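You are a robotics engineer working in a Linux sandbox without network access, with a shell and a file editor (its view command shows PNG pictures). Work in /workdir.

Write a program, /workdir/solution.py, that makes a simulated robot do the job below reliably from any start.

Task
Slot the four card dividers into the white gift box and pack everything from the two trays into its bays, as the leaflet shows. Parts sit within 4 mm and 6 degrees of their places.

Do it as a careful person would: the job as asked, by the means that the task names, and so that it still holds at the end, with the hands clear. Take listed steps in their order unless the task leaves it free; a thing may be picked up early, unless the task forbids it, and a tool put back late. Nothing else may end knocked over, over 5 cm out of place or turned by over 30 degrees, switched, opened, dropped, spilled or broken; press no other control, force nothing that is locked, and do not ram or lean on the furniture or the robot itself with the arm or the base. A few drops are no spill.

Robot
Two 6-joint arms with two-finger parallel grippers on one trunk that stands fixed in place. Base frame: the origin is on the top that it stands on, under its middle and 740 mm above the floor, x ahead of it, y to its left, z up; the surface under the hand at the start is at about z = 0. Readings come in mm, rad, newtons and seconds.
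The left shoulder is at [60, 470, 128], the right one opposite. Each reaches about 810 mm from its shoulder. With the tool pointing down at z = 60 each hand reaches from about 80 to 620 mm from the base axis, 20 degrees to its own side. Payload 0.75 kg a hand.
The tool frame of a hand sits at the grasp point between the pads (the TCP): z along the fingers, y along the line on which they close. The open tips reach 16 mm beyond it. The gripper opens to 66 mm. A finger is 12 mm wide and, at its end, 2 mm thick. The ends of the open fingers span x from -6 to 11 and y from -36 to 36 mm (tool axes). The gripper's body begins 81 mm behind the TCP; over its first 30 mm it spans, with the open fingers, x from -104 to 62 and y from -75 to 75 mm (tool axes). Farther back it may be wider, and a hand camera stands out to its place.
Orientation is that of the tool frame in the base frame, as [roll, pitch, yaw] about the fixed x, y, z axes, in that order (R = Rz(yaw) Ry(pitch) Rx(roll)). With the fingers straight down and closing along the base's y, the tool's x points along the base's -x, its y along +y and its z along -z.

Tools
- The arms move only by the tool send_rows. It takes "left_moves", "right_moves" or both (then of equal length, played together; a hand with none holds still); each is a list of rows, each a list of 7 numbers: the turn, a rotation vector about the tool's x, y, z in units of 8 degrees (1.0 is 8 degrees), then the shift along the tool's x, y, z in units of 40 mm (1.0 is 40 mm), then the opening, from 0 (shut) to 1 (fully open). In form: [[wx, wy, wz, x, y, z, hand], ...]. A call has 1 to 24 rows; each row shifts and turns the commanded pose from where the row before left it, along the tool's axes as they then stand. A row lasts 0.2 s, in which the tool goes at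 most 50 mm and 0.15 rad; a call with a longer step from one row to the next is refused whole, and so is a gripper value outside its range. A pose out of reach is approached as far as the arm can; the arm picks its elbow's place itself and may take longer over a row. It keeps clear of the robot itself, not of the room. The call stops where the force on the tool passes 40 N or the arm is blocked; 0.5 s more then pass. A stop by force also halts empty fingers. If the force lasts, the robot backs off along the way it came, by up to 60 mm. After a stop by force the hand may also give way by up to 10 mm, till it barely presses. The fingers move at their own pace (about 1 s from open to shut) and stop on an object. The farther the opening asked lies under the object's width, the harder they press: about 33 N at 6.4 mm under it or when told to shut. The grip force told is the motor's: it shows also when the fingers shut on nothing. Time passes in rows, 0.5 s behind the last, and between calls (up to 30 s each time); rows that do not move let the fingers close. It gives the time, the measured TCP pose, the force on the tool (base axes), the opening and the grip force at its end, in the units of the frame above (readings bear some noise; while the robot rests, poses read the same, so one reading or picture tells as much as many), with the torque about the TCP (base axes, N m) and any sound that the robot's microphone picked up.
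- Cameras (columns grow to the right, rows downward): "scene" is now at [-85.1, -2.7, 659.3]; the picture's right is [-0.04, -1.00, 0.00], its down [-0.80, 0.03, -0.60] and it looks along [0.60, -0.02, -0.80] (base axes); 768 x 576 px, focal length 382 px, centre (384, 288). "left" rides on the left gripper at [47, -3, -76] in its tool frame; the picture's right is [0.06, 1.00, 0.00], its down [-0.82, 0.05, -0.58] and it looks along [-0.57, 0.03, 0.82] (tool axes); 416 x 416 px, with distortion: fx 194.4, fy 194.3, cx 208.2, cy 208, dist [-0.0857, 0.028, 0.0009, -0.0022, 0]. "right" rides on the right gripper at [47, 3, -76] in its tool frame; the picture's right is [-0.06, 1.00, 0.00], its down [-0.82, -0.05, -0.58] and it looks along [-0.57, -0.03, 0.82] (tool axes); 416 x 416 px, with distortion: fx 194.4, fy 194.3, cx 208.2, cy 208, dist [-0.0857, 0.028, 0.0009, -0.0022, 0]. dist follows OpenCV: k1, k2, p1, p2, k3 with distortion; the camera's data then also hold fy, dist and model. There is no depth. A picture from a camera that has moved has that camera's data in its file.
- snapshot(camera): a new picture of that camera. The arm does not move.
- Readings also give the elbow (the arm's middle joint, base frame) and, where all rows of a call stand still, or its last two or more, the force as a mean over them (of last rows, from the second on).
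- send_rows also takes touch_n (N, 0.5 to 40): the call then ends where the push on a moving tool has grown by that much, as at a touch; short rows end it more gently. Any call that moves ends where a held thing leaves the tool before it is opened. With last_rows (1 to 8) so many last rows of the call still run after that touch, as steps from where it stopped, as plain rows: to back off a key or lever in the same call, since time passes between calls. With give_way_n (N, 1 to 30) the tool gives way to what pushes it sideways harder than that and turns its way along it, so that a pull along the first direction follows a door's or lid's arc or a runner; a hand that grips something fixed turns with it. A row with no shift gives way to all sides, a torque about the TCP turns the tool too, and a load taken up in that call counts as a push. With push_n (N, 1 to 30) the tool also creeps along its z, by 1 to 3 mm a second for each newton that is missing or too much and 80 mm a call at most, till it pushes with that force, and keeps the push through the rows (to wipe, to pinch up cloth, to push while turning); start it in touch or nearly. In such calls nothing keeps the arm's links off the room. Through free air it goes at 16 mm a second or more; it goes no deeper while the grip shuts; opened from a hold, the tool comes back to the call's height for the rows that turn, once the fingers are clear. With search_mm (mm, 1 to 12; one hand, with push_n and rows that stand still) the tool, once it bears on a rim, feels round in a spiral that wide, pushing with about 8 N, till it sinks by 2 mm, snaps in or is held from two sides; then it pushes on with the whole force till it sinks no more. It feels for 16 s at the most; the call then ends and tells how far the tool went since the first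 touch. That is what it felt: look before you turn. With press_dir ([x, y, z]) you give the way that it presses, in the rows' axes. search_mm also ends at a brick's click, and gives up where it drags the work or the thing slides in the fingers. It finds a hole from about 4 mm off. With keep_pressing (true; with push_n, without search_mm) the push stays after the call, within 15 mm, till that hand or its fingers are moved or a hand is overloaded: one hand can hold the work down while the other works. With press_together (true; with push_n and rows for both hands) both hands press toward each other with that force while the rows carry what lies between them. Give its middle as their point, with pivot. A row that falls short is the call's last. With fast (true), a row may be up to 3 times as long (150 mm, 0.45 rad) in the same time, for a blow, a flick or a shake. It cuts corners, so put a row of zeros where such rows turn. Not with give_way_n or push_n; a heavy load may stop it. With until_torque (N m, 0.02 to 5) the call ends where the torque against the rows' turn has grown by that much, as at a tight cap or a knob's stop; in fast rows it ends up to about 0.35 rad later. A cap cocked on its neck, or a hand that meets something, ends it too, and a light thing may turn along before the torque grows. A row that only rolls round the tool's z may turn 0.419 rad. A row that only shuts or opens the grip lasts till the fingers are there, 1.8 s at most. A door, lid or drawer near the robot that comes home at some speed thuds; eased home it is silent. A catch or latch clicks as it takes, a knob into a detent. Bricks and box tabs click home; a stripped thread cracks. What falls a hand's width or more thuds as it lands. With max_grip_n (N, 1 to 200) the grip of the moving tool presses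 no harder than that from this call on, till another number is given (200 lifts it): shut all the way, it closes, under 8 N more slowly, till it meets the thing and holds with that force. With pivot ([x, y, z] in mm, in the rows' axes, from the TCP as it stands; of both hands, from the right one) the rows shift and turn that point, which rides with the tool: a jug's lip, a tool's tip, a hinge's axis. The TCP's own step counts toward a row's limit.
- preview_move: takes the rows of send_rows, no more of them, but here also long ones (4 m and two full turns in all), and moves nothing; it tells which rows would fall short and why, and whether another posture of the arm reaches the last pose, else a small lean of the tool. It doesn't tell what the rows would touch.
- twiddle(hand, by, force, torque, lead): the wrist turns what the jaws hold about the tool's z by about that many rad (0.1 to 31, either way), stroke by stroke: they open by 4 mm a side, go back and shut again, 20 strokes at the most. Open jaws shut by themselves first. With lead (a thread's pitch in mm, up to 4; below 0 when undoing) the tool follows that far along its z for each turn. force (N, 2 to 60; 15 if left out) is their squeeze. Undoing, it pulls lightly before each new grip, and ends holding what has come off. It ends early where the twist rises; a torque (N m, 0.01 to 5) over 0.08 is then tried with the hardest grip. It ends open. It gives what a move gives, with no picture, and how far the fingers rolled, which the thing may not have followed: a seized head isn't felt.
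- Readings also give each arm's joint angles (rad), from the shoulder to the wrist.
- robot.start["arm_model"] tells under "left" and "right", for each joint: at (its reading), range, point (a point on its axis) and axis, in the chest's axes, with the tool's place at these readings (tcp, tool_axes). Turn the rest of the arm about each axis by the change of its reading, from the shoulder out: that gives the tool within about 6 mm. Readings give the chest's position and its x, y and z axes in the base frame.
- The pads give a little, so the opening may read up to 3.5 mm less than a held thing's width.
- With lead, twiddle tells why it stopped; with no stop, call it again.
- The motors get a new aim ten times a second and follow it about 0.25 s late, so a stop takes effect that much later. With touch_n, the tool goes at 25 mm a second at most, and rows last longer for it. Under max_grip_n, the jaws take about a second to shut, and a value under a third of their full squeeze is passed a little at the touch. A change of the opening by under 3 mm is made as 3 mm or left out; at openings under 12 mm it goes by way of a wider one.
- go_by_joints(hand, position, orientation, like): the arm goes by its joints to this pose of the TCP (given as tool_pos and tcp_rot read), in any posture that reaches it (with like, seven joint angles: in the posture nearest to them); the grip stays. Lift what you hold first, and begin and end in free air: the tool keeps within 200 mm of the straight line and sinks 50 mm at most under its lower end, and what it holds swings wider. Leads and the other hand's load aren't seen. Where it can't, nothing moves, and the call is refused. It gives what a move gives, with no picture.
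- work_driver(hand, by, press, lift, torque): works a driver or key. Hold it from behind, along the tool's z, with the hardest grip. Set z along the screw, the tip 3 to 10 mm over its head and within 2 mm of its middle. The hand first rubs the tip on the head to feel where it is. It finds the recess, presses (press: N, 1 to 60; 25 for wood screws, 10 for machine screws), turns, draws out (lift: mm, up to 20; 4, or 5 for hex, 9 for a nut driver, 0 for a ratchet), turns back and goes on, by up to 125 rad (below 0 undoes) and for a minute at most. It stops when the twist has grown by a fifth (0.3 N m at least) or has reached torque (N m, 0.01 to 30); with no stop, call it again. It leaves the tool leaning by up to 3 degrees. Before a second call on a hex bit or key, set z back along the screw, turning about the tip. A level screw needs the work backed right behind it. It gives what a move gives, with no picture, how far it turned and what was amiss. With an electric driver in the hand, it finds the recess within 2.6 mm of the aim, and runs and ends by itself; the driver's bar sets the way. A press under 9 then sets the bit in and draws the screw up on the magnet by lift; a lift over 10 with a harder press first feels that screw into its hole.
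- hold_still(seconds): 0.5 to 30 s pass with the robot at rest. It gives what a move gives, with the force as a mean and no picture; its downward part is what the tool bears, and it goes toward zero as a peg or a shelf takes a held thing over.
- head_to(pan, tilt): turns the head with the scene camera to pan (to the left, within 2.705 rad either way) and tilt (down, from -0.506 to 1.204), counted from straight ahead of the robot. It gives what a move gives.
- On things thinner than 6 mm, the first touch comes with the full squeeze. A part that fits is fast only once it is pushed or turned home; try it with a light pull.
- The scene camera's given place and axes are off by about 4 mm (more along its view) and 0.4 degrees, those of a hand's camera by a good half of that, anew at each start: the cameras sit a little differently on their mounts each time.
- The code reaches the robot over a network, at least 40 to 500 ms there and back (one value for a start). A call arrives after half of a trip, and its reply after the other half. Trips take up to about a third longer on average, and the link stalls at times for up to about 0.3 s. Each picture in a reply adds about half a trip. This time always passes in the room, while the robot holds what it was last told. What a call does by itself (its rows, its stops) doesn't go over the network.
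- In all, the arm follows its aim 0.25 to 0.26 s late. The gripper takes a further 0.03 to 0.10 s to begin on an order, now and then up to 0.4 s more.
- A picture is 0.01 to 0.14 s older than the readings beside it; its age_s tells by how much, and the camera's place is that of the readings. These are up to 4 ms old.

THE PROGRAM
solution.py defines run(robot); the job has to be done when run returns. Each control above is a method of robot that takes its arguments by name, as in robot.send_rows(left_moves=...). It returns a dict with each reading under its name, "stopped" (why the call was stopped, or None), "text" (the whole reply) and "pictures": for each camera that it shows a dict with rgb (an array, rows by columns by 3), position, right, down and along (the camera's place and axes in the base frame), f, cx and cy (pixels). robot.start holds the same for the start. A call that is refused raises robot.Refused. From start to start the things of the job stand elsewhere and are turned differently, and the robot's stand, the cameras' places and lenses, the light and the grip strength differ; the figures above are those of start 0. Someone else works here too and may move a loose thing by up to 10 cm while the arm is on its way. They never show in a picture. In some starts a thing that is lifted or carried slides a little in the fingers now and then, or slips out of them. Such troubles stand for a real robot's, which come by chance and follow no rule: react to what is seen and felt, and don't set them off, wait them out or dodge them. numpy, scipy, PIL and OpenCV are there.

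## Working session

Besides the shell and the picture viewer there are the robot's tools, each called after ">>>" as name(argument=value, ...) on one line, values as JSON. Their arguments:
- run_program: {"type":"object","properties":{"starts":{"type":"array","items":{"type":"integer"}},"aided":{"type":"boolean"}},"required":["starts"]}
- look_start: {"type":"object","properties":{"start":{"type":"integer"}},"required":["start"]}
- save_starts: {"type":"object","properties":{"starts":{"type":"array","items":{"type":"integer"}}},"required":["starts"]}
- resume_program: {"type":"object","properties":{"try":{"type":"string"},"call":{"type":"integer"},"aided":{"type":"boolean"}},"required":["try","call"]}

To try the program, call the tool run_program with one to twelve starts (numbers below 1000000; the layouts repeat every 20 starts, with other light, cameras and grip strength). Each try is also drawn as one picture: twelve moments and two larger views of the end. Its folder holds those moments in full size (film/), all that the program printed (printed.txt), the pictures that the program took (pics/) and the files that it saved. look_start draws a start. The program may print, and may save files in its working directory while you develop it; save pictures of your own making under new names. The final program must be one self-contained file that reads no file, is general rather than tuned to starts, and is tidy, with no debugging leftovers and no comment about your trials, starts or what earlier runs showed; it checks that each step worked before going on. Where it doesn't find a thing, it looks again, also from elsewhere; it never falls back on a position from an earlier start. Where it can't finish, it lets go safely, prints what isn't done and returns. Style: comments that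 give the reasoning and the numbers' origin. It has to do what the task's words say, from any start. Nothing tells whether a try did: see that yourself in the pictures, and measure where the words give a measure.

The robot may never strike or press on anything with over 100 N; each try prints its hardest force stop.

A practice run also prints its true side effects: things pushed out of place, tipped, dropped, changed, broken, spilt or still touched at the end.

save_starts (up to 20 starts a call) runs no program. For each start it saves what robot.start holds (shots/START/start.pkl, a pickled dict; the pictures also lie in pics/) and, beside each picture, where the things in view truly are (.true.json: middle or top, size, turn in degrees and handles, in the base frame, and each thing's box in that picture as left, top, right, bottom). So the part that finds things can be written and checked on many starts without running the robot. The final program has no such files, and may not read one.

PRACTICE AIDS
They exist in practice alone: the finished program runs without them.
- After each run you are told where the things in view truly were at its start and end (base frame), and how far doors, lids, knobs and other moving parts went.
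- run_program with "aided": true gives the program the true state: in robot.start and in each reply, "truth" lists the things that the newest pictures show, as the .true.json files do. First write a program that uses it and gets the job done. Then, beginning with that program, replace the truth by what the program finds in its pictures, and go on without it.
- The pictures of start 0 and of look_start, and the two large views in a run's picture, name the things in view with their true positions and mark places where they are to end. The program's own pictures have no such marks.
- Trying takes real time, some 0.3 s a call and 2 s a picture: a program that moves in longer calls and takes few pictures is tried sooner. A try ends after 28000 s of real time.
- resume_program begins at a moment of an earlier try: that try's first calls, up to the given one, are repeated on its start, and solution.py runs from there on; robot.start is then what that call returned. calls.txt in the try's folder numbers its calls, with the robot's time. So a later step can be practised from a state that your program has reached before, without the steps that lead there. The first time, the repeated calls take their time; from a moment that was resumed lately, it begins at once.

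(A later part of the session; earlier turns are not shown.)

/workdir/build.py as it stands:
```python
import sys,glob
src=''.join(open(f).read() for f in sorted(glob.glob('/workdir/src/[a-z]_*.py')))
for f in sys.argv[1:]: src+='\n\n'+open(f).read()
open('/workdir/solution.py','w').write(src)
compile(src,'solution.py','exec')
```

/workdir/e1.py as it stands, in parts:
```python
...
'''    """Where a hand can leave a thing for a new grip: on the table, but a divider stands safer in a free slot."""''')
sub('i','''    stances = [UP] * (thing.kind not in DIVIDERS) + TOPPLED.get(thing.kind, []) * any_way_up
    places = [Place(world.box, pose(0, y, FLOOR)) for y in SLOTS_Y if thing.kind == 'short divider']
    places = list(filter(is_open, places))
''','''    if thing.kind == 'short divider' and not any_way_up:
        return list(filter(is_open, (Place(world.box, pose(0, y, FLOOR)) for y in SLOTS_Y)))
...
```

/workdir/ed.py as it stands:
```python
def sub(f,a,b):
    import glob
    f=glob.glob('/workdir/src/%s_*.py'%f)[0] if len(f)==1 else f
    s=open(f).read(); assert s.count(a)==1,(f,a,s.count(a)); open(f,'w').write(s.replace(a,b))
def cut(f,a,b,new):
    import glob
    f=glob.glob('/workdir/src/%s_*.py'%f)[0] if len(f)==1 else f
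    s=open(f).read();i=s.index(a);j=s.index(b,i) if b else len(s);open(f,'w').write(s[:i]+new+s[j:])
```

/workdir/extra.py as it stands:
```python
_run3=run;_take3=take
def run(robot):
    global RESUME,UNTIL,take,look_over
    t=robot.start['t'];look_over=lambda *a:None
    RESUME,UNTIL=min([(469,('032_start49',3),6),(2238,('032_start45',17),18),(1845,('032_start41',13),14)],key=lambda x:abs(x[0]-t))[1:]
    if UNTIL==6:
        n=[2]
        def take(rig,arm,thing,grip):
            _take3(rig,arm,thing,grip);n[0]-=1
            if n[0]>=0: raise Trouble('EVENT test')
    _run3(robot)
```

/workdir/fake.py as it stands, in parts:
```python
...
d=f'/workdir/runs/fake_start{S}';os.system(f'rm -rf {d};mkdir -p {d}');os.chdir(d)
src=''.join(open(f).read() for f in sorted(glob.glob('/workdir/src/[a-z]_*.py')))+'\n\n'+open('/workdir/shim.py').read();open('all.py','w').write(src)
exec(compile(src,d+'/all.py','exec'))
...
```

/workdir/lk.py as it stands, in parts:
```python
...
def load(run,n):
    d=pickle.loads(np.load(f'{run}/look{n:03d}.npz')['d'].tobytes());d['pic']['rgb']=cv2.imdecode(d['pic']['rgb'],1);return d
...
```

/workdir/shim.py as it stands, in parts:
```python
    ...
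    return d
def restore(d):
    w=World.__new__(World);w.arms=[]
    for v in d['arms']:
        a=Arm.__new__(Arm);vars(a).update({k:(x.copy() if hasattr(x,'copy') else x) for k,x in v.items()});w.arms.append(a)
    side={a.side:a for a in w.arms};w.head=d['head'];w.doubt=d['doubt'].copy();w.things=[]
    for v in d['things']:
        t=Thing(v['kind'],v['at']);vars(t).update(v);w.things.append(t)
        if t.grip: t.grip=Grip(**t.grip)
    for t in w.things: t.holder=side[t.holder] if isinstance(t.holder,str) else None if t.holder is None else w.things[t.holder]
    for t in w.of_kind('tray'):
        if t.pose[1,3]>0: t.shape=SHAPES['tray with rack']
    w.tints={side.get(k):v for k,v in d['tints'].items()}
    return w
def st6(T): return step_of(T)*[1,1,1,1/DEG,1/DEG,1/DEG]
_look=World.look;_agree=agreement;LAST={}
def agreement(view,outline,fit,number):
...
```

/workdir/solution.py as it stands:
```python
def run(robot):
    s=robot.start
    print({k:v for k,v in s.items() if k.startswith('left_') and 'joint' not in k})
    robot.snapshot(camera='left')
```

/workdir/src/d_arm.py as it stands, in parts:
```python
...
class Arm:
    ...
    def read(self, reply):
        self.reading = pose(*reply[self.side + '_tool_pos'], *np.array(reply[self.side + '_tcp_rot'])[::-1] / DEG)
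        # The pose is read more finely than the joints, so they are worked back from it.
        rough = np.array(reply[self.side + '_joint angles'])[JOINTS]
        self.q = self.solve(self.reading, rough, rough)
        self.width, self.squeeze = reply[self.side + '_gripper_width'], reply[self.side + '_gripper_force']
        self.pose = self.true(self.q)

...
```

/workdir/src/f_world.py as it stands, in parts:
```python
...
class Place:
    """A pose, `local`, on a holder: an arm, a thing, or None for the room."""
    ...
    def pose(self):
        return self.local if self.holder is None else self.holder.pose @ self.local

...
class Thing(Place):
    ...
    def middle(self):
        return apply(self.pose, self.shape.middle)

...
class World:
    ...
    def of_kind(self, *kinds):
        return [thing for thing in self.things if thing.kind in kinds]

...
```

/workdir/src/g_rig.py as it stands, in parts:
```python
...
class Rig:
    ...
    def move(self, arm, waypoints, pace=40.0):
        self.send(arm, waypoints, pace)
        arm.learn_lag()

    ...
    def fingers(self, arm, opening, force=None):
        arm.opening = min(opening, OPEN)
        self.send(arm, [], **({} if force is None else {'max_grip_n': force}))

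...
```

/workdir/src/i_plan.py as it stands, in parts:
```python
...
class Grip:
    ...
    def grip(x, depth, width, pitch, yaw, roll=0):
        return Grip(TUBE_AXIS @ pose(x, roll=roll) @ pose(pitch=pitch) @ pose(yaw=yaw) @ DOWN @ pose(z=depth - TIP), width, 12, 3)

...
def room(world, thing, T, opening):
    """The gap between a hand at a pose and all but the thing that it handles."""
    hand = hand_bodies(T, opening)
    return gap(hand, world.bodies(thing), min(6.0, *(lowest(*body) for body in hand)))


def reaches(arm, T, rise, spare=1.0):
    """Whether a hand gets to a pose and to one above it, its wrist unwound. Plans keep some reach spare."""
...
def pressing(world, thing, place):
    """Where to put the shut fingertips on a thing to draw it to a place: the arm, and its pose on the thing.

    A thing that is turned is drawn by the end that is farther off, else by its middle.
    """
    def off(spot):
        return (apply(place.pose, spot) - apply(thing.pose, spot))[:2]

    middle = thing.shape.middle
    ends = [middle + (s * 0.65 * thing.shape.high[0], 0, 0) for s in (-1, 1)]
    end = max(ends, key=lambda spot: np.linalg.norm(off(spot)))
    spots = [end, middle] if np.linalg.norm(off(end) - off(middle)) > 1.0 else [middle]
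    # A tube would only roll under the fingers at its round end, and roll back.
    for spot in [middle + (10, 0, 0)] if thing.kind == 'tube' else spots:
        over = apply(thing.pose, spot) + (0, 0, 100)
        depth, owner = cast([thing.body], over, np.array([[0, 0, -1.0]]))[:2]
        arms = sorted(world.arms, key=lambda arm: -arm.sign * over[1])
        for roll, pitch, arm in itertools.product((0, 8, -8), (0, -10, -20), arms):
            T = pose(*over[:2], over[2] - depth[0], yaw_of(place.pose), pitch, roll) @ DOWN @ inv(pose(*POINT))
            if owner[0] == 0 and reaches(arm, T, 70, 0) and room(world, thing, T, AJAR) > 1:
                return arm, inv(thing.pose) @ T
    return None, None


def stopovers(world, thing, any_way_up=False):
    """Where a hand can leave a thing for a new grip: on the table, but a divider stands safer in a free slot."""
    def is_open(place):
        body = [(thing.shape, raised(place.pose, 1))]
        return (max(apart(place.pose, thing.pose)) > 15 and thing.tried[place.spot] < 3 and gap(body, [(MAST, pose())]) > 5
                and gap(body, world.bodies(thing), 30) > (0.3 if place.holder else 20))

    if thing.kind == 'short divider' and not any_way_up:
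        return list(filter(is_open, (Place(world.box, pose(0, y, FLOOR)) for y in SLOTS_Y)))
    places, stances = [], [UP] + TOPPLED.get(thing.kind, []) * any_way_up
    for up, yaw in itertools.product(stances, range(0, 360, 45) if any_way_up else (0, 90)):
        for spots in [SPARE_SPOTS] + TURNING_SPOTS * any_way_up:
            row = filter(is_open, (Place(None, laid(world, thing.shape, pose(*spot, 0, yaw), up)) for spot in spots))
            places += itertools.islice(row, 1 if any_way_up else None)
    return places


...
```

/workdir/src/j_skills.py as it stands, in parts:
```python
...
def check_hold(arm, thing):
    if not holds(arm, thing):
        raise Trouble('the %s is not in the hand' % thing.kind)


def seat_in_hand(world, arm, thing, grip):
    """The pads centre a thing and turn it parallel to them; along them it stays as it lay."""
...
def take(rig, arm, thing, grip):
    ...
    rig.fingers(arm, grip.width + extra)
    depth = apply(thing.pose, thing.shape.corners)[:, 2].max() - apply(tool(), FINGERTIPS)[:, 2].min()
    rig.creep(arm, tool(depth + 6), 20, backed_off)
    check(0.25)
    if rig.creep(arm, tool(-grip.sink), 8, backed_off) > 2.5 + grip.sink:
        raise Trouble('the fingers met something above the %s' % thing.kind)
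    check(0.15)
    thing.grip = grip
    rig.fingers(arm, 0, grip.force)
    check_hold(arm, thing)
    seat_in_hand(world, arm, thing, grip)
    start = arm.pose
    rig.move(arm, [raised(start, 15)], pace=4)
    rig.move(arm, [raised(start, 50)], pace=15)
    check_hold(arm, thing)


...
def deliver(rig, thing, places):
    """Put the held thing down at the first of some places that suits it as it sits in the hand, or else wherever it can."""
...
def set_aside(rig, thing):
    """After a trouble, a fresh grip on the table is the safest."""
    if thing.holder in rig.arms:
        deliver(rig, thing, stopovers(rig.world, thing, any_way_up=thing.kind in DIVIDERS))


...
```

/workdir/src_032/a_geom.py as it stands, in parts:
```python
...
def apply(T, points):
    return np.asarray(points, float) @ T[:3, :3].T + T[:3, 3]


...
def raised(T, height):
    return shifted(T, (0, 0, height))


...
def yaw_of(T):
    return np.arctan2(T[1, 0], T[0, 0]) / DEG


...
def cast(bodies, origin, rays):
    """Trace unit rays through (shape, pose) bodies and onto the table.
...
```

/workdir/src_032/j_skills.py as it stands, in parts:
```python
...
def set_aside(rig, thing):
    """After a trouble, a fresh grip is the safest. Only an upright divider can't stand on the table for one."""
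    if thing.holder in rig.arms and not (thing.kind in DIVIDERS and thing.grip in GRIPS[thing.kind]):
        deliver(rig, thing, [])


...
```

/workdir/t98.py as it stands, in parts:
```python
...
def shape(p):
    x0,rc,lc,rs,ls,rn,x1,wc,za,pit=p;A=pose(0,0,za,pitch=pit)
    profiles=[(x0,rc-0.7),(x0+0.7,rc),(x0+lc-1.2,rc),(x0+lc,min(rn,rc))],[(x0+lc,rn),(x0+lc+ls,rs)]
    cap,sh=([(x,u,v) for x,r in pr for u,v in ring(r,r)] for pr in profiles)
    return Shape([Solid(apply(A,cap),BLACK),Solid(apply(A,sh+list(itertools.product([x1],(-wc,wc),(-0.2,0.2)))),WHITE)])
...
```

```bash
cd /workdir && cat src/h_survey.py
```

```text
# ----------------------------------------------------------------------------
# Taking stock, and finding again what has moved
# ----------------------------------------------------------------------------
# How many there are of each small thing, and how it is turned on its tray.
KIT = {'tube': (2, 0), 'charger': (2, 0), 'insert': (1, 0), 'dental kit': (1, 0), 'comb': (1, 0),
       'cotton buds': (1, 0), 'cable': (1, 90), 'tea': (1, 90), 'towel': (2, 0), 'battery': (2, 0), 'bottle': (2, 0)}
# The dividers stand in a rack. One looks like the next, so they are sought together.
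RACK = [('long divider', pose())] + [('short divider', pose(-RACK_PITCH * k, yaw=-90)) for k in (1, 2, 3)]
RACK_SHAPE = joined([(SHAPES[kind], T) for kind, T in RACK])
# The axes of a thing that can point up when it has toppled. A tube can stand on its cap, or lie on its face.
UP = (0, 0, 1)
FACES = [(0, 1, 0), (0, -1, 0), (1, 0, 0), (-1, 0, 0), (0, 0, -1)]
TUBE_OVER = TUBE_AXIS @ pose(roll=180) @ inv(TUBE_AXIS)
TOPPLED = {**dict.fromkeys(('battery', 'tea', 'charger', *CARTONS), FACES), 'insert': FACES[:4], 'bottle': FACES[:1],
           'short divider': FACES[:2], 'long divider': FACES[2:4], 'tube': [tuple(TUBE_AXIS[:3, 0]), tuple(TUBE_OVER[2, :3])]}


def stance(thing, T):
    """Of the axes of a thing that can point up, the one that comes nearest to it at a pose."""
    return max([UP] + TOPPLED.get(thing.kind, []), key=lambda up: T[2, :3] @ up)


def laid(world, shape, T, up):
    """The pose nearest to T in which a shape rests with a given axis of its own pointing up."""
    axis = T[:3, :3] @ up
    turn = unit(np.cross(axis, (0, 1e-6, 1))) * np.arccos(np.clip(axis[2], -1, 1))
    T = about(apply(T, shape.middle), twist(np.r_[0, 0, 0, turn])) @ T
    return raised(T, world.level(shape, T) - (T[2, 3] if up == UP else lowest(shape, T)))


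def widest_turn(thing):
    """Only a tube and a bottle have two different ends, and a whole tray is never turned far."""
    return 180 if thing.kind in ('tube', 'bottle') else 30 if thing.kind in FURNITURE else 90


def turns_of(shape, T, most):
    """The turns to try in a search: fine enough that no corner of the shape moves by more than 3.5 mm."""
    step = 360.0 if shape.is_round and tilt_of(T) < 45 else min(12.0, 200 / shape.radius)
    return np.arange(-int(most / step), int(most / step) + 1) * step


def sightings(world, view, shape, T, half, turn, count):
    """Scored poses of a shape within `half` mm and `turn` degrees of T, the best first."""
    others, turns, found = world.bodies() + world.blinds(), turns_of(shape, T, turn), []
    peaks = [(score, raised(X, world.level(shape, X) - world.level(shape, T)))
             for score, X in search(view, shape, T, half, turns, 4 if shape.radius > LARGE else 2, 6 * count)]
    for score, X in itertools.islice((peak for peak in peaks if world.is_free(shape, peak[1])), count):
        fits = snaps([view], shape, X, others, resting(shape, X, 4, 3), 8 if shape.radius > LARGE else 1)
        X, match, points = max(fits, key=lambda fit: fit[1])
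        if match > 0.4 and points > 13 and world.is_free(shape, X):
            found.append((match + 0.5 * score, X))
    return sorted(found, key=lambda item: -item[0])


def missing(world):
    wanted = dict({kind: count for kind, (count, _) in KIT.items()}, **{'long divider': 1, 'box': 1, 'tray': 2})
    return [kind for kind, count in wanted.items() if len(world.of_kind(kind)) < count]


def find_furniture(world, picture):
    """The box in the middle and a tray on either side of it. Each teaches the camera's pose and tint for the next."""
    for kind, y in (('box', -40), ('tray', 290), ('tray', -350)):
        if not any(abs(thing.pose[1, 3] - y) < 170 for thing in world.of_kind(kind)):
            view = world.look(picture, None) if world.things else world.view(picture, None)
            for _, T in sightings(world, view, SHAPES[kind], pose(330, y), 160, 25, 12)[:1]:
                world.add(kind, laid(world, SHAPES[kind], T, UP))


def find_kit(world, view, trays, turn):
    """Look for all that is missing on and around trays. The surest sighting takes its place first."""
    found = []
    for tray, kind in itertools.product(trays, missing(world)):
        floor = pose(*tray.pose[:2, 3], FLOOR, yaw_of(tray.pose))
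        if kind == 'long divider':
            found += [(score + 0.2, kind, tray, T) for score, T in sightings(world, view, RACK_SHAPE, floor, 140, turn, 4)]
        elif kind in KIT:
            count, yaw = KIT[kind]
            found += [(score, kind, tray, T) for score, T in
                      sightings(world, view, SHAPES[kind], floor @ pose(yaw=yaw), 140, turn, count + 3)]
    for score, kind, tray, T in sorted(found, key=lambda item: -item[0]):
        parts = RACK if kind == 'long divider' else [(kind, pose())]
        if score > 0.7 and kind in missing(world) and all(world.is_free(SHAPES[k], T @ X) for k, X in parts):
            for k, X in parts:
                world.add(k, T @ X)
            if parts is RACK:
                tray.shape = SHAPES['tray with rack']


def viewpoint(arm, target, yaw, pitch, distance, roll=0.0):
    """A tool pose from which the hand's camera has a target in the open part of its picture."""
    T = pose(0, 0, 0, yaw, pitch, roll) @ DOWN
    camera = T @ arm.mount
    ray = camera[:3, :3] @ unit(np.array([0, -0.3, 1]))
    return within_reach(arm, shifted(T, target - distance * ray - camera[:3, 3]))


def close_views(rig, point):
    """Views of a point from the nearer free hand, from the first three different sides that it can reach."""
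    arm, sides = min(rig.arms, key=lambda arm: (rig.held(arm) is not None, -arm.sign * point[1])), []
    for yaw, pitch in (0, -10), (-70, -10), (-30, -30), (-100, -30), (-35, 0), (0, 15), (-100, 15), (40, 0), (0, 35):
        T = viewpoint(arm, point, arm.sign * yaw, pitch, 260)
        if len(sides) < 3 and reaches(arm, T, 0, 0) and all(apart(T @ arm.mount, side)[0] > 60 for side in sides):
            sides.append(T @ arm.mount)
            rig.travel(arm, T)
            yield rig.look(arm)


def calibrate(rig, arm):
    """Pictures of the known things from different postures teach the arm's errors."""
    world = rig.world
    box = world.box.pose[:3, 3]
    tray = max((thing.pose[:3, 3] for thing in world.of_kind('tray')), key=lambda place: arm.sign * place[1])
    pictures, aligned, agreed = [rig.picture(arm)], 0, 0
    for share, yaw, pitch, roll, distance in ((0.3, -20, 0, 0, 330), (0, 20, -15, 0, 270), (0, -80, 0, 0, 270),
                                              (1, -80, -25, 0, 290), (1, -35, -10, -15, 270), (1, 0, -15, 0, 260)):
        rig.travel(arm, viewpoint(arm, tray + share * (box - tray), arm.sign * yaw, pitch, distance, arm.sign * roll))
        pictures.append(rig.picture(arm))
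        aligned += world.align_fingers(pictures, arm)
        agreed += world.look(pictures[-1], arm, rough=agreed < 2).fit > 0.6
    if agreed < 4 or not aligned:
        raise Trouble("the %s hand's pictures do not agree with the scene" % arm.side)


def take_stock(rig):
    """Find everything, first with the scene camera and then, for what is missing, from the hands."""
    world = rig.world
    for arm in rig.arms:
        rig.park(arm)
    for turn in (12, 45):
        if missing(world):
            picture = rig.picture(None)
            find_furniture(world, picture)
            find_kit(world, world.look(picture, None), world.of_kind('tray'), turn)
            world.look(picture, None)
    if set(FURNITURE) & set(missing(world)):
        raise Trouble('the box and both trays were not found')
    for arm in rig.arms:
        calibrate(rig, arm)
        rig.park(arm)
    for tray in world.of_kind('tray'):
        for view in close_views(rig, tray.pose[:3, 3]) if missing(world) else ():
            find_kit(world, view, [tray], 45)
    review(rig)


def seek(world, view, thing, half):
    """Where a thing has been shifted to, within `half` mm of where it last was; None if it isn't seen."""
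    shape, was_lost, thing.lost = world.loaded(thing), thing.lost, True
    T = laid(world, shape, thing.pose, stance(thing, thing.pose))
    found = sightings(world, view, shape, T, half, widest_turn(thing), 6)
    thing.lost = was_lost
    return next((X for score, X in found if score > 0.7), None)


def falls(world, view, thing, spot):
    """Rough poses into which a thing may have fallen near a spot, at any height. Opposite faces look alike."""
    shape, found = thing.shape, []
    # Propped up by one end, a thing slants less than when it leans sideways.
    slants = [pose(yaw=90 * (thing.kind == 'long divider'), **{axis: side * angle})[:3, 2]
              for axis, angle in (('pitch', 17), ('roll', 37)) for side in (1, -1)]
    for up, rise in itertools.product([UP, *map(tuple, slants), *TOPPLED.get(thing.kind, [])], (0, 20, 45)):
        if sum(up) > 0:
            T = raised(laid(world, shape, shifted(thing.pose, spot - thing.middle), up), rise)
            peaks = search(view, shape, T, 120, turns_of(shape, T, widest_turn(thing)), 2, 8)
            found += itertools.islice((peak for peak in peaks if world.is_free(shape, raised(peak[1], 10))), 2)
    return [T for _, T in sorted(found, key=lambda peak: -peak[0])[:8]]


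def marks_shown(world, view, thing, T):
    """How plainly a view shows a thing's marks where a pose would have them: above 0 if they are there, below if not."""
    total, origin = 0.0, view.T[:3, 3]
    for mark in MARKS.get(thing.kind, []):
        points = apply(T, np.linspace(mark.first, mark.last, 9) + np.outer((0, -1, 1), mark.aside)[:, None])
        rays, uv = (points[1:] - origin).reshape(-1, 3), view.project(points)
        depth = cast([(thing.shape, T)] + world.bodies(thing) + world.blinds(), origin, unit(rays))[0]
        facing = abs(unit(rays.mean(0)) @ unit(np.cross(points[0, 1] - points[0, 0], points[1, 0] - points[0, 0])))
        if (depth > np.linalg.norm(rays, axis=1) - 6).all() and facing > 0.3 and view.sees(uv).all():
            light = np.log(sample(view.smooth, uv)).mean((1, 2))
            total += facing * (np.clip(min((light[1:] - light[0]) / mark.darker), 0, 1) - mark.lack)
    return total


def oriented(world, views, thing, T):
    """Of a pose and its half turns, the one that the marks speak for; else the one nearest to how the thing last was."""
    shape = thing.shape
    turns = [about(shape.middle, pose(**{axis: 180})) for axis in ('yaw', 'pitch', 'roll') if not shape.is_round]
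    if thing.kind == 'tube':
        turns = [TUBE_OVER]
    return max([T] + [T @ turn for turn in turns],
               key=lambda X: sum(marks_shown(world, view, thing, X) for view in views) - apart(X, thing.pose)[1] / 1000)


def examine(world, views, thing, guesses):
    """Fit rough poses of a thing to several views. Gives the likeliest, with a score; lying plainly counts for it."""
    def borrowed(T):
        """The share of the outline that lies on the edges of known things, and so proves nothing."""
        return np.hstack([tree.query(Outline(view, [(shape, T)] + others, [0]).uv)[0] < 2
                          for view, tree in zip(views, edges)]).mean()

    shape, others, found = thing.shape, world.bodies() + world.blinds(), [(0.0, None)]
    edges = [KDTree(Outline(view, others, range(len(world.bodies())), 1.5).uv) for view in views]
    for T, scales in itertools.product(guesses, ((0.3,), (10, 5))):
        for scale in scales:
            T, match, points = home_in(views, shape, T, others, resting(shape, T, 5, 5, scale, scale))
        flat = laid(world, shape, T, stance(thing, T))
        rise = lowest(shape, T) - lowest(shape, flat)
        plain = abs(rise) < 3 and apart(T, flat)[1] < 4
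        propped = rise > -4 and gap([(shape, T)], world.bodies()) < 4
        if match > 0.4 and points > 60 and (plain or propped) and world.is_free(shape, raised(T, 0 if plain else 3)):
            bonus = 0.1 * plain + 0.05 * (tilt_of(T) < 45) + 0.1 * np.log(points / 200) - max(0, borrowed(T) - 0.2)
            found.append((match + bonus, flat if plain else T))
    score, T = max(found, key=lambda item: item[0])
    return score, T if T is None else oriented(world, views, thing, T)


def recover(rig, thing, overview):
    """Find a lost thing. It may lie on anything and at any slant, so views from several sides must agree on it."""
    world, found = rig.world, []
    sighted = [T for T in (seek(world, overview, thing, half) for half in (120, 330)) if T is not None]
    for T in [thing.pose] + sighted[-1:]:
        spot = apply(T, thing.shape.middle) * (1, 1, 0)
        views = list(close_views(rig, spot))
        found.append(examine(world, views, thing, sighted + [thing.pose]))
        if found[-1][0] < 0.9:
            guesses = [X for view in [overview] + views for X in falls(world, view, thing, spot)]
            found.append(examine(world, views, thing, guesses))
        if found[-1][0] >= 0.75:
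            break
    best = max(found, key=lambda item: item[0])[1]
    if best is None:
        raise Trouble('the %s cannot be found' % thing.kind)
    world.stand(thing, best, resting(thing.shape, best, 1.5, 1.5, 1, 1.5))


def review(rig):
    """Check what is believed against the scene camera, and seek what has moved or is lost."""
    world = rig.world
    for arm in rig.arms:
        rig.park(arm)
    picture = rig.picture(None)
    view = world.look(picture, None)
    for thing in world.known():
        # What is in the box is mostly hidden from here, so a poor match says little about it.
        exposed = thing is world.box or not (thing.rides_on(world.box) or thing.holder in rig.arms)
        loose = thing.kind not in FURNITURE
        T = seek(world, view, thing, 120) if exposed and world.support(thing, 10) < (0.35 if loose else 0.55) else None
        if T is not None:
            world.stand(thing, T, resting(thing.shape, T, 3, 2))
            thing.lost = loose  # only a close look tells whether it has tipped or turned over
            view = world.look(picture, None)
    for thing in world.things:
        if thing.lost:
            recover(rig, thing, view)
```

```bash
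cd /workdir && grep -v " look " runs/033_start49/log.txt | cut -c1-170 | sed -n 1,60p; ls runs/033_start49 | grep -v look | head -30
```

```text
[276 0s] CHECKPOINT 3
[276 0s] route 0.0 s [-27.5   0.    4.    0.    0.    0. ]
[277 474s] == take long divider left [470.9 252.3  21.7] grip [ 0.   2.2 35.8] [ 0.5  7.9 90.7] w 3
[279 479s]  follow long  0.95/173 on 0.69 TRUE [135.5 288.8  21.5] yaw 0 tilt 2 est [137.  291.9  21.2]
[284 485s]  follow long  0.98/388 on 0.80 TRUE [135.5 288.9  21.5] yaw 0 tilt 2 est [137.1 291.9  21.2]
[288 491s]  follow long  0.97/401 on 0.83 TRUE [135.5 288.9  21.5] yaw 0 tilt 2 est [137.2 291.9  21.2]
[289 493s] gripped 2.1 21.1 [0.9 1.1 1.  0.5 0.8 0.2]
[291 497s] TROUBLE EVENT test
[295 507s] TROUBLE there is no room for the long divider
[295 507s] release [0. 0. 0. 0. 0. 0.] bottom 0.0 at [110. 220.   0.]
[298 514s]  follow long  0.69/458 on 1.00 TRUE [-223.9  262.9   45.5] yaw 0 tilt 1 est [-223.8  262.7   48.4]
[298 514s] inspect z 31.5 off [ 1.1  0.1  0.4 -0.2 -0.3 -0. ] miss 1.1 slid 0.5 inhand [-1.2 -1.  -0.7]
[302 520s]  follow long  0.71/459 on 1.00 TRUE [-223.8  261.9   28.5] yaw 0 tilt 1 est [-224.4  262.3   30.4]
[302 520s] inspect z 13.5 off [ 0.3 -0.3  0.4 -0.2 -0.2 -0. ] miss 0.4 slid 0.1 inhand [-1.3 -1.1 -0.7]
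[307 526s]  follow long  0.91/393 on 1.00 TRUE [-224.8  261.9   16.5] yaw 0 tilt 1 est [-224.8  261.6   18.6]
[307 526s] inspect z 1.7 off [-0.1 -1.   0.5 -0.2  0.  -0.1] miss 1.0 slid 0.5 inhand [-1.3 -1.2 -0.8]
[309 528s]  opened TRUE [-230.8  261.9   15.4] yaw 0 tilt 21 est [-224.7  263.    16.3]
[313 534s]  follow long  0.51/292 on 1.00 TRUE [-245.1  261.6    0.4] yaw 0 tilt 90 est [-228.   261.4   16.4]
[313 534s] PLACED long divider 0.51/292 [-1.7 -0.6  0.   0.  -0.1 -0.3]
[313 534s] route 0.9 s None
[313 534s] == ease long divider [-29.9  -3.    0.    0.    0.    0. ]
[317 551s] TROUBLE the long divider is not where it should be
[322 566s] SEEK long divider 0.15 [-41.6  -5.3   0.   -0.    0.1   0.1]
[322 566s] SEEK long divider 0.15 [-41.6  -5.3   0.   -0.    0.1   0.1]
[328 583s] examine 3 0.00
[328 583s] examine 32 1.09
[328 583s] RECOVERED long divider 116 s [ 90.2 219.9   1.5] yaw 55 tilt 90 TRUE [-245.   261.9    1. ] yaw 0 tilt 90 est [-246.3  261.8    0.5]
[328 583s] route 0.5 s [190.    0.  118.   39.  -39.   83.7]
[328 583s] == take long divider left [ 90.2 219.9   1.5] grip [ 16. -44.  18.] [ -0.   -0.  -90.2] w 36
[330 616s]  follow long  0.81/151 on 1.00 TRUE [-245.   261.8    1.1] yaw 0 tilt 90 est [-246.   261.6    1.1]
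[334 622s]  follow long  0.88/140 on 1.00 TRUE [-245.   261.8    1.2] yaw 0 tilt 90 est [-245.8  261.2    1.4]
[339 628s]  follow long  0.88/142 on 1.00 TRUE [-245.   261.9    1.2] yaw 0 tilt 90 est [-245.9  261.4    1.5]
[340 634s] TROUBLE the long divider is not in the hand
[346 648s] route 0.5 s [190.    0.  118.   39.  -39.   83.7]
[346 648s] == take long divider left [ 90.7 220.1   2.7] grip [ 16. -44.  18.] [  0.5  -0.2 -90.2] w 36
[348 654s]  follow long  0.86/145 on 1.00 TRUE [-245.1  261.7    1.3] yaw 0 tilt 90 est [-246.   261.8    2.1]
[352 660s]  follow long  0.87/152 on 1.00 TRUE [-245.1  261.7    1.3] yaw 0 tilt 90 est [-245.8  261.9    2.1]
[355 663s]  follow long  0.92/154 on 1.00 TRUE [-245.1  261.7    1.3] yaw 0 tilt 90 est [-245.8  261.7    2.2]
[356 669s] TROUBLE the long divider is not in the hand
[363 685s] route 0.5 s [190.    0.  118.   39.  -39.   83.7]
[363 685s] == take long divider left [ 90.7 220.    3. ] grip [ 16. -44.  18.] [  0.6  -0.1 -90.2] w 36
[365 691s]  follow long  0.88/153 on 1.00 TRUE [-245.2  261.6    1.3] yaw 0 tilt 90 est [-246.1  261.8    2.2]
[369 697s]  follow long  0.88/157 on 1.00 TRUE [-245.2  261.6    1.3] yaw 0 tilt 90 est [-246.1  262.     2.3]
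[372 700s]  follow long  0.89/161 on 1.00 TRUE [-245.2  261.6    1.3] yaw 0 tilt 90 est [-246.   261.9    2.3]
[373 706s] TROUBLE the long divider is not in the hand
[379 720s] route 0.6 s [190.    0.  118.   39.  -39.   83.7]
[379 720s] == take long divider left [ 90.7 220.    3.1] grip [ 16. -44.  18.] [  0.6  -0.1 -90.2] w 36
[381 727s]  follow long  0.87/158 on 1.00 TRUE [-245.3  261.6    1.2] yaw 0 tilt 90 est [-246.2  261.9    2.3]
[385 732s]  follow long  0.87/158 on 1.00 TRUE [-245.3  261.6    1.2] yaw 0 tilt 90 est [-246.3  261.9    2.3]
[388 736s]  follow long  0.90/160 on 1.00 TRUE [-245.3  261.6    1.2] yaw 0 tilt 90 est [-246.1  261.9    2.3]
[389 742s] gripped 38.1 4.2 [-0.6 -5.1  1.8  0.5 -0.1 -0.2]
[391 746s] TROUBLE EVENT test
[396 758s] TROUBLE there is no room for the long divider
[396 758s] TROUBLE there is no room for the long divider
[396 758s] TROUBLE there is no room for the long divider
[396 758s] TROUBLE there is no room for the long divider
[396 758s] TROUBLE there is no room for the long divider
[396 758s] TROUBLE there is no room for the long divider
[396 758s] TROUBLE there is no room for the long divider
[396 758s] TROUBLE there is no room for the long divider
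calls.txt
cp03.pkl
cp04.pkl
cp05.pkl
film
film.png
final.pkl
log.txt
pics
printed.txt
solution.py
```

```bash
cd /workdir && cat > e70.py <<'EOF'
from ed import *
sub('i','''    """Where a hand can leave a thing for a new grip: on the table, but a divider stands safer in a free slot."""''','''    """Where a hand can leave a thing for a new grip: on the table, but an upright divider only in a free slot."""''')
sub('i','''    if thing.kind == 'short divider' and not any_way_up:
        return list(filter(is_open, (Place(world.box, pose(0, y, FLOOR)) for y in SLOTS_Y)))
    places, stances = [], [UP] + TOPPLED.get(thing.kind, []) * any_way_up
''','''    stances = [UP] * (thing.kind not in DIVIDERS) + TOPPLED.get(thing.kind, []) * any_way_up
    places = [Place(world.box, pose(0, y, FLOOR)) for y in SLOTS_Y if thing.kind == 'short divider']
    places = list(filter(is_open, places))
''')
sub('j','''    """After a trouble, a fresh grip on the table is the safest."""
    if thing.holder in rig.arms:
        deliver(rig, thing, stopovers(rig.world, thing, any_way_up=thing.kind in DIVIDERS))
''','''    """After a trouble, a fresh grip is the safest. Only an upright divider can't stand on the table for one."""
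    if thing.holder in rig.arms and not (thing.kind in DIVIDERS and thing.grip in GRIPS[thing.kind]):
        deliver(rig, thing, [])
''')
sub('j','''    rig.fingers(arm, 0, grip.force)
    check_hold(arm, thing)
    seat_in_hand(world, arm, thing, grip)
    start''','''    rig.fingers(arm, 0, grip.force)
    for _ in range(5):  # fingertips that press on the table stick there, till the hand eases up
        if grip.sink and arm.width > grip.width + 1:
            rig.move(arm, [raised(arm.pose, 0.3)])
            rig.fingers(arm, 0)
    check_hold(arm, thing)
    seat_in_hand(world, arm, thing, grip)
    start''')
EOF
python3 e70.py && python3 build.py shim.py extra.py && echo ok
```

```text
ok
```

>>> resume_program(try="032_start41", call=1023, aided=true)

```text
start 41: the program ran to its end; ended at 2090 s after 122 calls; force stops 0; side effects: none; picture: runs/037_start41/film.png
truly, at the start (base frame, mm): white gift box middle [342.0, -49.0, 31.0], turned -92.0 degrees; short divider middle [439.0, 248.0, 22.0], turned -91.0 degrees; short divider middle [407.0, 248.0, 22.0], turned -91.0 degrees; short divider middle [375.0, 249.0, 22.0], turned -91.0 degrees; long divider middle [471.0, 247.0, 22.0], turned -91.0 degrees; bottle insert middle [255.0, 164.0, 19.0], turned -91.0 degrees; gift bottle middle [251.0, -383.0, 46.0], turned -92.0 degrees; gift bottle middle [250.0, -443.0, 46.0], turned -92.0 degrees; spare battery middle [285.0, 359.0, 36.0], turned -91.0 degrees; travel charger middle [318.0, 242.0, 16.0], turned -91.0 degrees; cream gift tube middle [426.0, -235.0, 18.0], turned -92.0 degrees; spare battery middle [284.0, 301.0, 36.0], turned -91.0 degrees; travel charger middle [254.0, 244.0, 16.0], turned -91.0 degrees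; cream gift tube middle [425.0, -299.0, 18.0], turned -92.0 degrees; coiled cable middle [321.0, 162.0, 13.0], turned -1.0 degrees; tea carton middle [323.0, -415.0, 19.0], turned -2.0 degrees
truly, at the end (base frame, mm): white gift box middle [341.0, -47.0, 31.0], turned -92.0 degrees; short divider middle [344.0, 34.0, 22.0], turned -2.0 degrees; short divider middle [342.0, -13.0, 22.0], turned -2.0 degrees; short divider middle [339.0, -104.0, 22.0], turned -2.0 degrees; long divider middle [314.0, -47.0, 22.0], turned -92.0 degrees; bottle insert middle [279.0, -138.0, 19.0], turned -92.0 degrees; gift bottle middle [251.0, -383.0, 46.0], turned -92.0 degrees; gift bottle middle [250.0, -443.0, 46.0], turned -92.0 degrees; spare battery middle [285.0, 359.0, 36.0], turned -91.0 degrees; travel charger middle [285.0, 59.0, 16.0], turned -90.0 degrees; cream gift tube middle [376.0, 55.0, 18.0], turned -91.0 degrees; spare battery middle [284.0, 301.0, 36.0], turned -91.0 degrees; travel charger middle [282.0, 11.0, 16.0], turned -91.0 degrees; cream gift tube middle [374.0, 10.0, 18.0], turned -91.0 degrees; coiled cable middle [281.0, -36.0, 13.0], turned -86.0 degrees; tea carton middle [278.0, -78.0, 19.0], turned -92.0 degrees
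```

```bash
cd /workdir && grep -v " look \| force" runs/037_start41/log.txt | cut -c1-170 | sed -n 1,60p
```

```text
[1023 0s] CHECKPOINT 13
[1023 0s] route 0.1 s [-60.8 -32.5   4.    0.    0.    0. ]
[1024 1850s] == take tea right [ 318.  -415.3   19. ] grip [ 0.  0. 37.] [-0.1  0.5 87.8] w 38
[1026 1854s]  follow tea 0.82/89 on 0.67 TRUE [  -7.6 -368.3   18.2] yaw 89 tilt 0 est [  -7.9 -369.4   18.2]
[1030 1860s]  follow tea 0.87/99 on 0.73 TRUE [  -7.7 -368.3   18.2] yaw 89 tilt 0 est [  -8.1 -369.6   18.3]
[1033 1864s]  follow tea 0.87/101 on 0.72 TRUE [  -7.7 -368.3   18.2] yaw 89 tilt 0 est [  -8.  -369.8   18.4]
[1034 1868s] gripped 37.1 7.7 [-0.2 -0.8  1.7 -0.   0.2  0. ]
[1036 1872s] release [ 0.   0.2  2.6 -8.   0.  -0. ] bottom 4.3 at [-60.8 -32.5   4. ]
[1040 1882s]  follow tea 0.72/183 on 0.71 TRUE [-62.1 -31.9 113.8] yaw 0 tilt 8 est [-62.6 -31.8 114.2]
[1040 1882s] inspect z 96.8 off [-1.9 -1.5 -0.1 -0.1  0.1  0.3] miss 2.0 slid 0.4 inhand [ 0.1 -2.1 -0.1]
[1045 1888s]  follow tea 0.74/183 on 0.70 TRUE [-60.1 -30.8  89.8] yaw 0 tilt 8 est [-60.4 -31.1  89.6]
[1045 1888s] inspect z 72.2 off [ 0.4 -0.8 -0.1 -0.1  0.  -0. ] miss 0.8 slid 0.1 inhand [ 0.1 -2.  -0.1]
[1051 1897s]  follow tea 0.69/164 on 0.64 TRUE [-61.2 -28.9  60.7] yaw 0 tilt 8 est [-61.3 -29.   61. ]
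[1051 1897s] inspect z 43.6 off [-0.5  1.2  0.3 -0.1 -0.2  0.1] miss 1.4 slid 0.2 inhand [ 0.1 -1.9 -0.2]
[1058 1908s]  follow tea 0.31/78 on 0.62 TRUE [-61.1 -29.9  22.7] yaw 0 tilt 8 est [-60.7 -30.3  22.2]
[1058 1908s] inspect z 4.9 off [ 0.1 -0.   0.   0.   0.1 -0.1] miss 0.1 slid 0.1 inhand [ 0.1 -1.9 -0.2]
[1060 1911s]  opened TRUE [-61.1 -30.9  18.7] yaw 0 tilt 0 est [-61.1 -30.2  21.3]
[1065 1918s]  follow tea 0.48/93 on 0.72 TRUE [-61.1 -29.9  18.7] yaw 0 tilt 0 est [-61.1 -30.2  19. ]
[1065 1918s] PLACED tea 0.48/93 [-0.4  2.3  0.  -0.   0.  -0.2]
[1065 1918s] == ease tea [-0.4  2.3  0.  -0.   0.  -0.2]
[1070 1931s]  follow tea 0.71/127 on 0.74 TRUE [-61.1 -29.9  18.7] yaw 0 tilt 0 est [-61.1 -30.3  18.9]
[1082 1956s]  drag [ 0.3 -2.2  0. ] -0.1 went [-0.4 -2.6 -0. ]
[1087 1962s]  follow tea 0.62/122 on 0.75 TRUE [-62.  -32.9  18.7] yaw 0 tilt 0 est [-61.7 -33.   18.8]
[1087 1962s] EASED tea 0.62/122 [-1.  -0.5 -0.2 -0.1  0.   0. ]
[1087 1962s] == ease cable [-0.3 -0.7  0.2 -0.2  0.2  7. ]
[1092 1975s]  follow cable 0.52/224 on 0.71 TRUE [-60.3   9.2  12.7] yaw 7 tilt 0 est [-61.1   9.7  13.2]
[1108 2010s]  drag [ 0.3  0.4 -0. ] -6.8 went [0.1 0.6 0. ]
[1113 2016s]  follow cable 0.51/225 on 0.70 TRUE [-60.3  10.2  12.7] yaw 6 tilt 0 est [-61.   10.5  13. ]
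[1113 2016s] EASED cable 0.51/225 [-0.2  0.4  0.   0.1  0.1  5.8]
[1113 2016s] == ease cable [-0.2  0.4  0.   0.1  0.1  5.8]
[1118 2030s]  follow cable 0.56/229 on 0.72 TRUE [-60.3  10.3  12.7] yaw 6 tilt 0 est [-61.1  10.2  13. ]
[1135 2068s]  drag [ 0.3 -0.1  0. ] -5.9 went [ 0.1 -0.2  0. ]
[1140 2074s]  follow cable 0.53/227 on 0.71 TRUE [-60.3   9.2  12.7] yaw 5 tilt 0 est [-61.1  10.1  13. ]
[1140 2074s] EASED cable 0.53/227 [-0.3  0.  -0.   0.   0.1  5.2]
[1145 2089s] FINAL box [0. 0. 0. 0. 0. 0.] 0.83
[1145 2089s] FINAL cotton buds [ 32.  -41.5   4.3   0.5   0.1  -0. ] 0.58
[1145 2089s] FINAL dental kit [32.1 17.4  5.  -0.4  0.5  0.1] 0.81
[1145 2089s] FINAL comb [ 31.4 -12.2   5.3  -0.4   0.6  -0.1] 0.83
[1145 2089s] FINAL insert [-59.4 -91.9   3.8   0.5  -0.7  -0.3] 0.81
[1145 2089s] FINAL long divider [-26.7   0.1   4.3  -0.   -1.    0.1] 0.92
[1145 2089s] FINAL short divider [ 0.3 81.1  4.1  0.1 -0.1  0. ] 0.86
[1145 2089s] FINAL short divider [ 0.3 35.   3.9  0.6 -0.  -0. ] 0.93
[1145 2089s] FINAL short divider [  0.5 -55.5   4.    2.5  -0.2   0.2] 0.71
[1145 2089s] FINAL tube [31.6 59.2  3.4  0.6 -0.4  0. ] 0.90
[1145 2089s] FINAL tube [ 31.4 104.    3.5  -0.1  -0.7   0.3] 0.84
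[1145 2089s] FINAL charger [-59.6 105.2   4.1   0.5  -0.    1.5] 0.85
[1145 2089s] FINAL charger [-61.4  57.3   4.1   0.3  -0.1   0.2] 0.90
[1145 2089s] FINAL cable [-61.1  10.    4.    0.    0.1   5.2] 0.74
[1145 2089s] FINAL tea [-61.8 -32.8   3.7  -0.2   0.1  -0.3] 0.22
```

```bash
cd /workdir && cat > e71.py <<'EOF'
from ed import *
sub('i','''    A thing that is turned is drawn by the end that is farther off, else by its middle.
''','''    A thing that is turned is drawn by an end, if possible by the one that is farther off, else by its middle.
''')
sub('i','''    middle = thing.shape.middle
    ends = [middle + (s * 0.65 * thing.shape.high[0], 0, 0) for s in (-1, 1)]
    end = max(ends, key=lambda spot: np.linalg.norm(off(spot)))
    spots = [end, middle] if np.linalg.norm(off(end) - off(middle)) > 1.0 else [middle]
''','''    middle, share = thing.shape.middle, 0.86 if thing.kind == 'cable' else 0.65  # the coil is hollow
    ends = [middle + (s * share * thing.shape.high[0], 0, 0) for s in (-1, 1)]
    ends.sort(key=lambda spot: -np.linalg.norm(off(spot)))
    spots = ends + [middle] if np.linalg.norm(off(ends[0]) - off(middle)) > 1.0 else [middle]
''')
EOF
python3 e71.py && python3 build.py shim.py extra.py && echo ok
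```

```text
ok
```

>>> resume_program(try="032_start41", call=1023, aided=true)

```text
start 41: the program ran to its end; ended at 2088 s after 123 calls; force stops 0; side effects: none; picture: runs/038_start41/film.png
truly, at the start (base frame, mm): white gift box middle [342.0, -49.0, 31.0], turned -92.0 degrees; short divider middle [439.0, 248.0, 22.0], turned -91.0 degrees; short divider middle [407.0, 248.0, 22.0], turned -91.0 degrees; short divider middle [375.0, 249.0, 22.0], turned -91.0 degrees; long divider middle [471.0, 247.0, 22.0], turned -91.0 degrees; bottle insert middle [255.0, 164.0, 19.0], turned -91.0 degrees; gift bottle middle [251.0, -383.0, 46.0], turned -92.0 degrees; gift bottle middle [250.0, -443.0, 46.0], turned -92.0 degrees; spare battery middle [285.0, 359.0, 36.0], turned -91.0 degrees; travel charger middle [318.0, 242.0, 16.0], turned -91.0 degrees; cream gift tube middle [426.0, -235.0, 18.0], turned -92.0 degrees; spare battery middle [284.0, 301.0, 36.0], turned -91.0 degrees; travel charger middle [254.0, 244.0, 16.0], turned -91.0 degrees; cream gift tube middle [425.0, -299.0, 18.0], turned -92.0 degrees; coiled cable middle [321.0, 162.0, 13.0], turned -1.0 degrees; tea carton middle [323.0, -415.0, 19.0], turned -2.0 degrees
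truly, at the end (base frame, mm): white gift box middle [341.0, -47.0, 31.0], turned -92.0 degrees; short divider middle [344.0, 34.0, 22.0], turned -2.0 degrees; short divider middle [342.0, -13.0, 22.0], turned -2.0 degrees; short divider middle [339.0, -104.0, 22.0], turned -2.0 degrees; long divider middle [314.0, -46.0, 22.0], turned -92.0 degrees; bottle insert middle [279.0, -138.0, 19.0], turned -92.0 degrees; gift bottle middle [251.0, -383.0, 46.0], turned -92.0 degrees; gift bottle middle [250.0, -443.0, 46.0], turned -92.0 degrees; spare battery middle [285.0, 359.0, 36.0], turned -91.0 degrees; travel charger middle [285.0, 59.0, 16.0], turned -90.0 degrees; cream gift tube middle [376.0, 55.0, 18.0], turned -91.0 degrees; spare battery middle [284.0, 301.0, 36.0], turned -91.0 degrees; travel charger middle [282.0, 12.0, 16.0], turned -91.0 degrees; cream gift tube middle [374.0, 10.0, 18.0], turned -91.0 degrees; coiled cable middle [281.0, -35.0, 13.0], turned -86.0 degrees; tea carton middle [279.0, -76.0, 19.0], turned -92.0 degrees
```

```bash
cd /workdir && grep -v " look \| force" runs/038_start41/log.txt | cut -c1-170 | sed -n 24,42p
```

```text
[1088 1962s] EASED tea 0.75/125 [-0.1  1.2 -0.2 -0.1  0.   0.2]
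[1088 1962s] == ease cable [-0.4 -0.8  0.2 -0.2  0.2  7. ]
[1093 1975s]  follow cable 0.51/223 on 0.71 TRUE [-60.3   9.3  12.8] yaw 7 tilt 0 est [-61.1   9.7  13.2]
[1106 2006s]  drag [ 0.4  0.4 -0. ] -6.7 went [ 0.3  0.4 -0. ]
[1111 2012s]  follow cable 0.52/230 on 0.71 TRUE [-60.3  10.2  12.7] yaw 5 tilt 0 est [-61.1  10.1  13. ]
[1111 2012s] EASED cable 0.52/230 [-0.4  0.   0.   0.   0.   5.6]
[1111 2012s] == ease cable [-0.4  0.   0.   0.   0.   5.6]
[1116 2026s]  follow cable 0.51/226 on 0.71 TRUE [-60.3  10.2  12.7] yaw 5 tilt 0 est [-61.2  10.   13. ]
[1136 2066s]  drag [0.5 0.1 0. ] -5.3 went [ 0.2 -0.1  0. ]
[1141 2072s]  follow cable 0.50/233 on 0.70 TRUE [-60.3  10.2  12.7] yaw 5 tilt 0 est [-61.2  10.1  13. ]
[1141 2072s] EASED cable 0.50/233 [-0.5  0.  -0.   0.   0.1  4.8]
[1146 2088s] FINAL box [0. 0. 0. 0. 0. 0.] 0.82
[1146 2088s] FINAL cotton buds [ 32.  -41.7   4.3   0.5   0.   -0. ] 0.60
[1146 2088s] FINAL dental kit [32.1 17.3  5.  -0.3  0.5  0.2] 0.77
[1146 2088s] FINAL comb [ 31.4 -12.3   5.3  -0.4   0.5  -0. ] 0.85
[1146 2088s] FINAL insert [-59.4 -91.9   3.8   0.4  -0.7  -0.2] 0.80
[1146 2088s] FINAL long divider [-26.7  -0.1   4.3   0.   -1.    0.1] 0.92
[1146 2088s] FINAL short divider [ 0.3 81.1  4.1  0.2 -0.1  0. ] 0.87
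[1146 2088s] FINAL short divider [ 0.3 34.9  3.9  0.7 -0.  -0. ] 0.93
```

```bash
cd /workdir && head -12 t77.py; cat > t99.py <<'EOF'
import sys,pickle,glob
src=''.join(open(f).read() for f in sorted(glob.glob('src/[a-z]_*.py')));exec(src)
sh=open('shim.py').read();exec(sh[sh.index('def restore'):sh.index('_look=World')])
np.set_printoptions(precision=1,suppress=True)
w=restore(pickle.load(open('runs/038_start41/final.pkl','rb')))
t=w.of_kind('cable')[0]
for s in (-1,1):
  for share in (0.8,0.86):
    spot=t.shape.middle+(s*share*t.shape.high[0],0,0);over=apply(t.pose,spot)+(0,0,100)
    d,o=cast([t.body],over,np.array([[0,0,-1.]]))[:2]
    print(s,share,o,over[2]-d)
    for yaw in (0,90):
      r=[]
      for p in (-20,-10,0,10,20):
        T=pose(*over[:2],over[2]-d[0],yaw_of(w.box.pose),p,0)@pose(yaw=yaw)@DOWN@inv(pose(*POINT))
        r.append('%.1f%s'%(room(w,t,T,AJAR),''.join(a.side[0] for a in w.arms if reaches(a,T,70,0))))
      print('   ',yaw,r)
EOF
OMP_NUM_THREADS=1 timeout 200 python3 t99.py
```

```text
"""plans for all steps, from true layouts"""
from t72 import *
for run in sys.argv[1:]:
    w,done=cp(run,0);out=[]
    for n,(kind,x,y,z) in enumerate(PACKING):
        place=Place(w.box,pose(x,y,FLOOR+z));thing=min((t for t in w.of_kind(kind) if t not in done),key=lambda t:apart(t.pose,w.box.pose)[0]);s=kind[:5]
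        for leg in range(3):
            goal=centred(w,thing,place);r=route(w,thing,goal)
            if r is None: s+=' NONE';break
            arm,grip,stop=r;s+=' '+arm.side[0]
            if stop is goal:
                c,rel=landing(w,arm,thing,grip,goal.pose,75);s+='%d'%round(lowest(thing.shape,rel))+('r%dp%d'%tuple(st6(rel)[3:5].round()) if tilt_of(rel)>1 else '');break
-1 0.8 [0] [20.8]
    0 ['-7.9lr', '-7.8lr', '-6.2lr', '1.1lr', '3.7r']
    90 ['-3.5r', '-2.4lr', '-7.3lr', '-1.3lr', '4.9r']
-1 0.86 [0] [20.8]
    0 ['-7.6lr', '-7.6lr', '-7.2lr', '-0.5lr', '2.1r']
    90 ['-5.0r', '-1.2lr', '-7.9lr', '-2.9lr', '4.2r']
1 0.8 [0] [20.7]
    0 ['1.3lr', '-1.6lr', '-3.6lr', '-4.3r', '-4.8r']
    90 ['2.7lr', '3.2lr', '-0.4lr', '-4.3r', '-4.2r']
1 0.86 [0] [20.7]
    0 ['-0.4lr', '-3.2lr', '-3.8r', '-4.3r', '-4.7r']
    90 ['2.7lr', '1.6lr', '-1.9lr', '-3.4r', '-2.7r']
```

```bash
cd /workdir && cat > e72.py <<'EOF'
from ed import *
sub('i','0.86 if thing.kind','0.8 if thing.kind')
sub('i','itertools.product((0, 8, -8), (0, -10, -20), arms)','itertools.product((0, 8, -8), (0, -10, -20, 15), arms)')
EOF
python3 e72.py && python3 build.py shim.py extra.py && echo ok
```

```text
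ok
```

>>> resume_program(try="032_start41", call=1023, aided=true)

```text
start 41: the program ran to its end; ended at 2098 s after 126 calls; force stops 0; side effects: none; picture: runs/039_start41/film.png
truly, at the start (base frame, mm): white gift box middle [342.0, -49.0, 31.0], turned -92.0 degrees; short divider middle [439.0, 248.0, 22.0], turned -91.0 degrees; short divider middle [407.0, 248.0, 22.0], turned -91.0 degrees; short divider middle [375.0, 249.0, 22.0], turned -91.0 degrees; long divider middle [471.0, 247.0, 22.0], turned -91.0 degrees; bottle insert middle [255.0, 164.0, 19.0], turned -91.0 degrees; gift bottle middle [251.0, -383.0, 46.0], turned -92.0 degrees; gift bottle middle [250.0, -443.0, 46.0], turned -92.0 degrees; spare battery middle [285.0, 359.0, 36.0], turned -91.0 degrees; travel charger middle [318.0, 242.0, 16.0], turned -91.0 degrees; cream gift tube middle [426.0, -235.0, 18.0], turned -92.0 degrees; spare battery middle [284.0, 301.0, 36.0], turned -91.0 degrees; travel charger middle [254.0, 244.0, 16.0], turned -91.0 degrees; cream gift tube middle [425.0, -299.0, 18.0], turned -92.0 degrees; coiled cable middle [321.0, 162.0, 13.0], turned -1.0 degrees; tea carton middle [323.0, -415.0, 19.0], turned -2.0 degrees
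truly, at the end (base frame, mm): white gift box middle [341.0, -46.0, 31.0], turned -92.0 degrees; short divider middle [344.0, 35.0, 22.0], turned -2.0 degrees; short divider middle [343.0, -11.0, 22.0], turned -2.0 degrees; short divider middle [340.0, -103.0, 22.0], turned -2.0 degrees; long divider middle [314.0, -45.0, 22.0], turned -92.0 degrees; bottle insert middle [279.0, -136.0, 19.0], turned -92.0 degrees; gift bottle middle [251.0, -383.0, 46.0], turned -92.0 degrees; gift bottle middle [250.0, -443.0, 46.0], turned -92.0 degrees; spare battery middle [285.0, 359.0, 36.0], turned -91.0 degrees; travel charger middle [286.0, 61.0, 16.0], turned -90.0 degrees; cream gift tube middle [376.0, 57.0, 18.0], turned -91.0 degrees; spare battery middle [284.0, 301.0, 36.0], turned -91.0 degrees; travel charger middle [282.0, 13.0, 16.0], turned -91.0 degrees; cream gift tube middle [374.0, 11.0, 18.0], turned -91.0 degrees; coiled cable middle [282.0, -32.0, 13.0], turned -87.0 degrees; tea carton middle [280.0, -74.0, 19.0], turned -92.0 degrees
```

```bash
cd /workdir && grep -v " look \| force" runs/039_start41/log.txt | cut -c1-170 | sed -n 24,36p
```

```text
[1094 1976s] EASED cable 0.60/207 [-0.   1.1 -0.1  0.   0.1  6.5]
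[1094 1976s] == ease cable [-0.   1.1 -0.1  0.   0.1  6.5]
[1099 1990s]  follow cable 0.58/212 on 0.72 TRUE [-60.4  11.1  12.9] yaw 6 tilt 0 est [-60.9  11.1  12.8]
[1113 2021s]  drag [0.  1.5 0. ] -6.6 went [0.8 1.2 0. ]
[1118 2027s]  follow cable 0.54/203 on 0.73 TRUE [-59.4  11.   12.9] yaw 5 tilt 0 est [-60.6  11.5  12.9]
[1118 2027s] EASED cable 0.54/203 [ 0.2  1.4 -0.1  0.1  0.1  6.3]
[1118 2027s] == ease cable [ 0.2  1.4 -0.1  0.1  0.1  6.3]
[1123 2040s]  follow cable 0.58/204 on 0.73 TRUE [-59.4  11.   12.9] yaw 5 tilt 0 est [-60.6  11.4  12.9]
[1139 2076s]  drag [-0.3  0.8  0. ] -5.5 went [0.2 0.7 0. ]
[1144 2082s]  follow cable 0.57/211 on 0.72 TRUE [-59.4  12.1  12.8] yaw 4 tilt 0 est [-60.4  11.5  13. ]
[1144 2082s] EASED cable 0.57/211 [ 0.3  1.4 -0.   0.1  0.1  4.7]
[1149 2098s] FINAL box [0. 0. 0. 0. 0. 0.] 0.85
[1149 2098s] FINAL cotton buds [ 31.9 -41.6   4.4   0.6   0.1   0.2] 0.62
```

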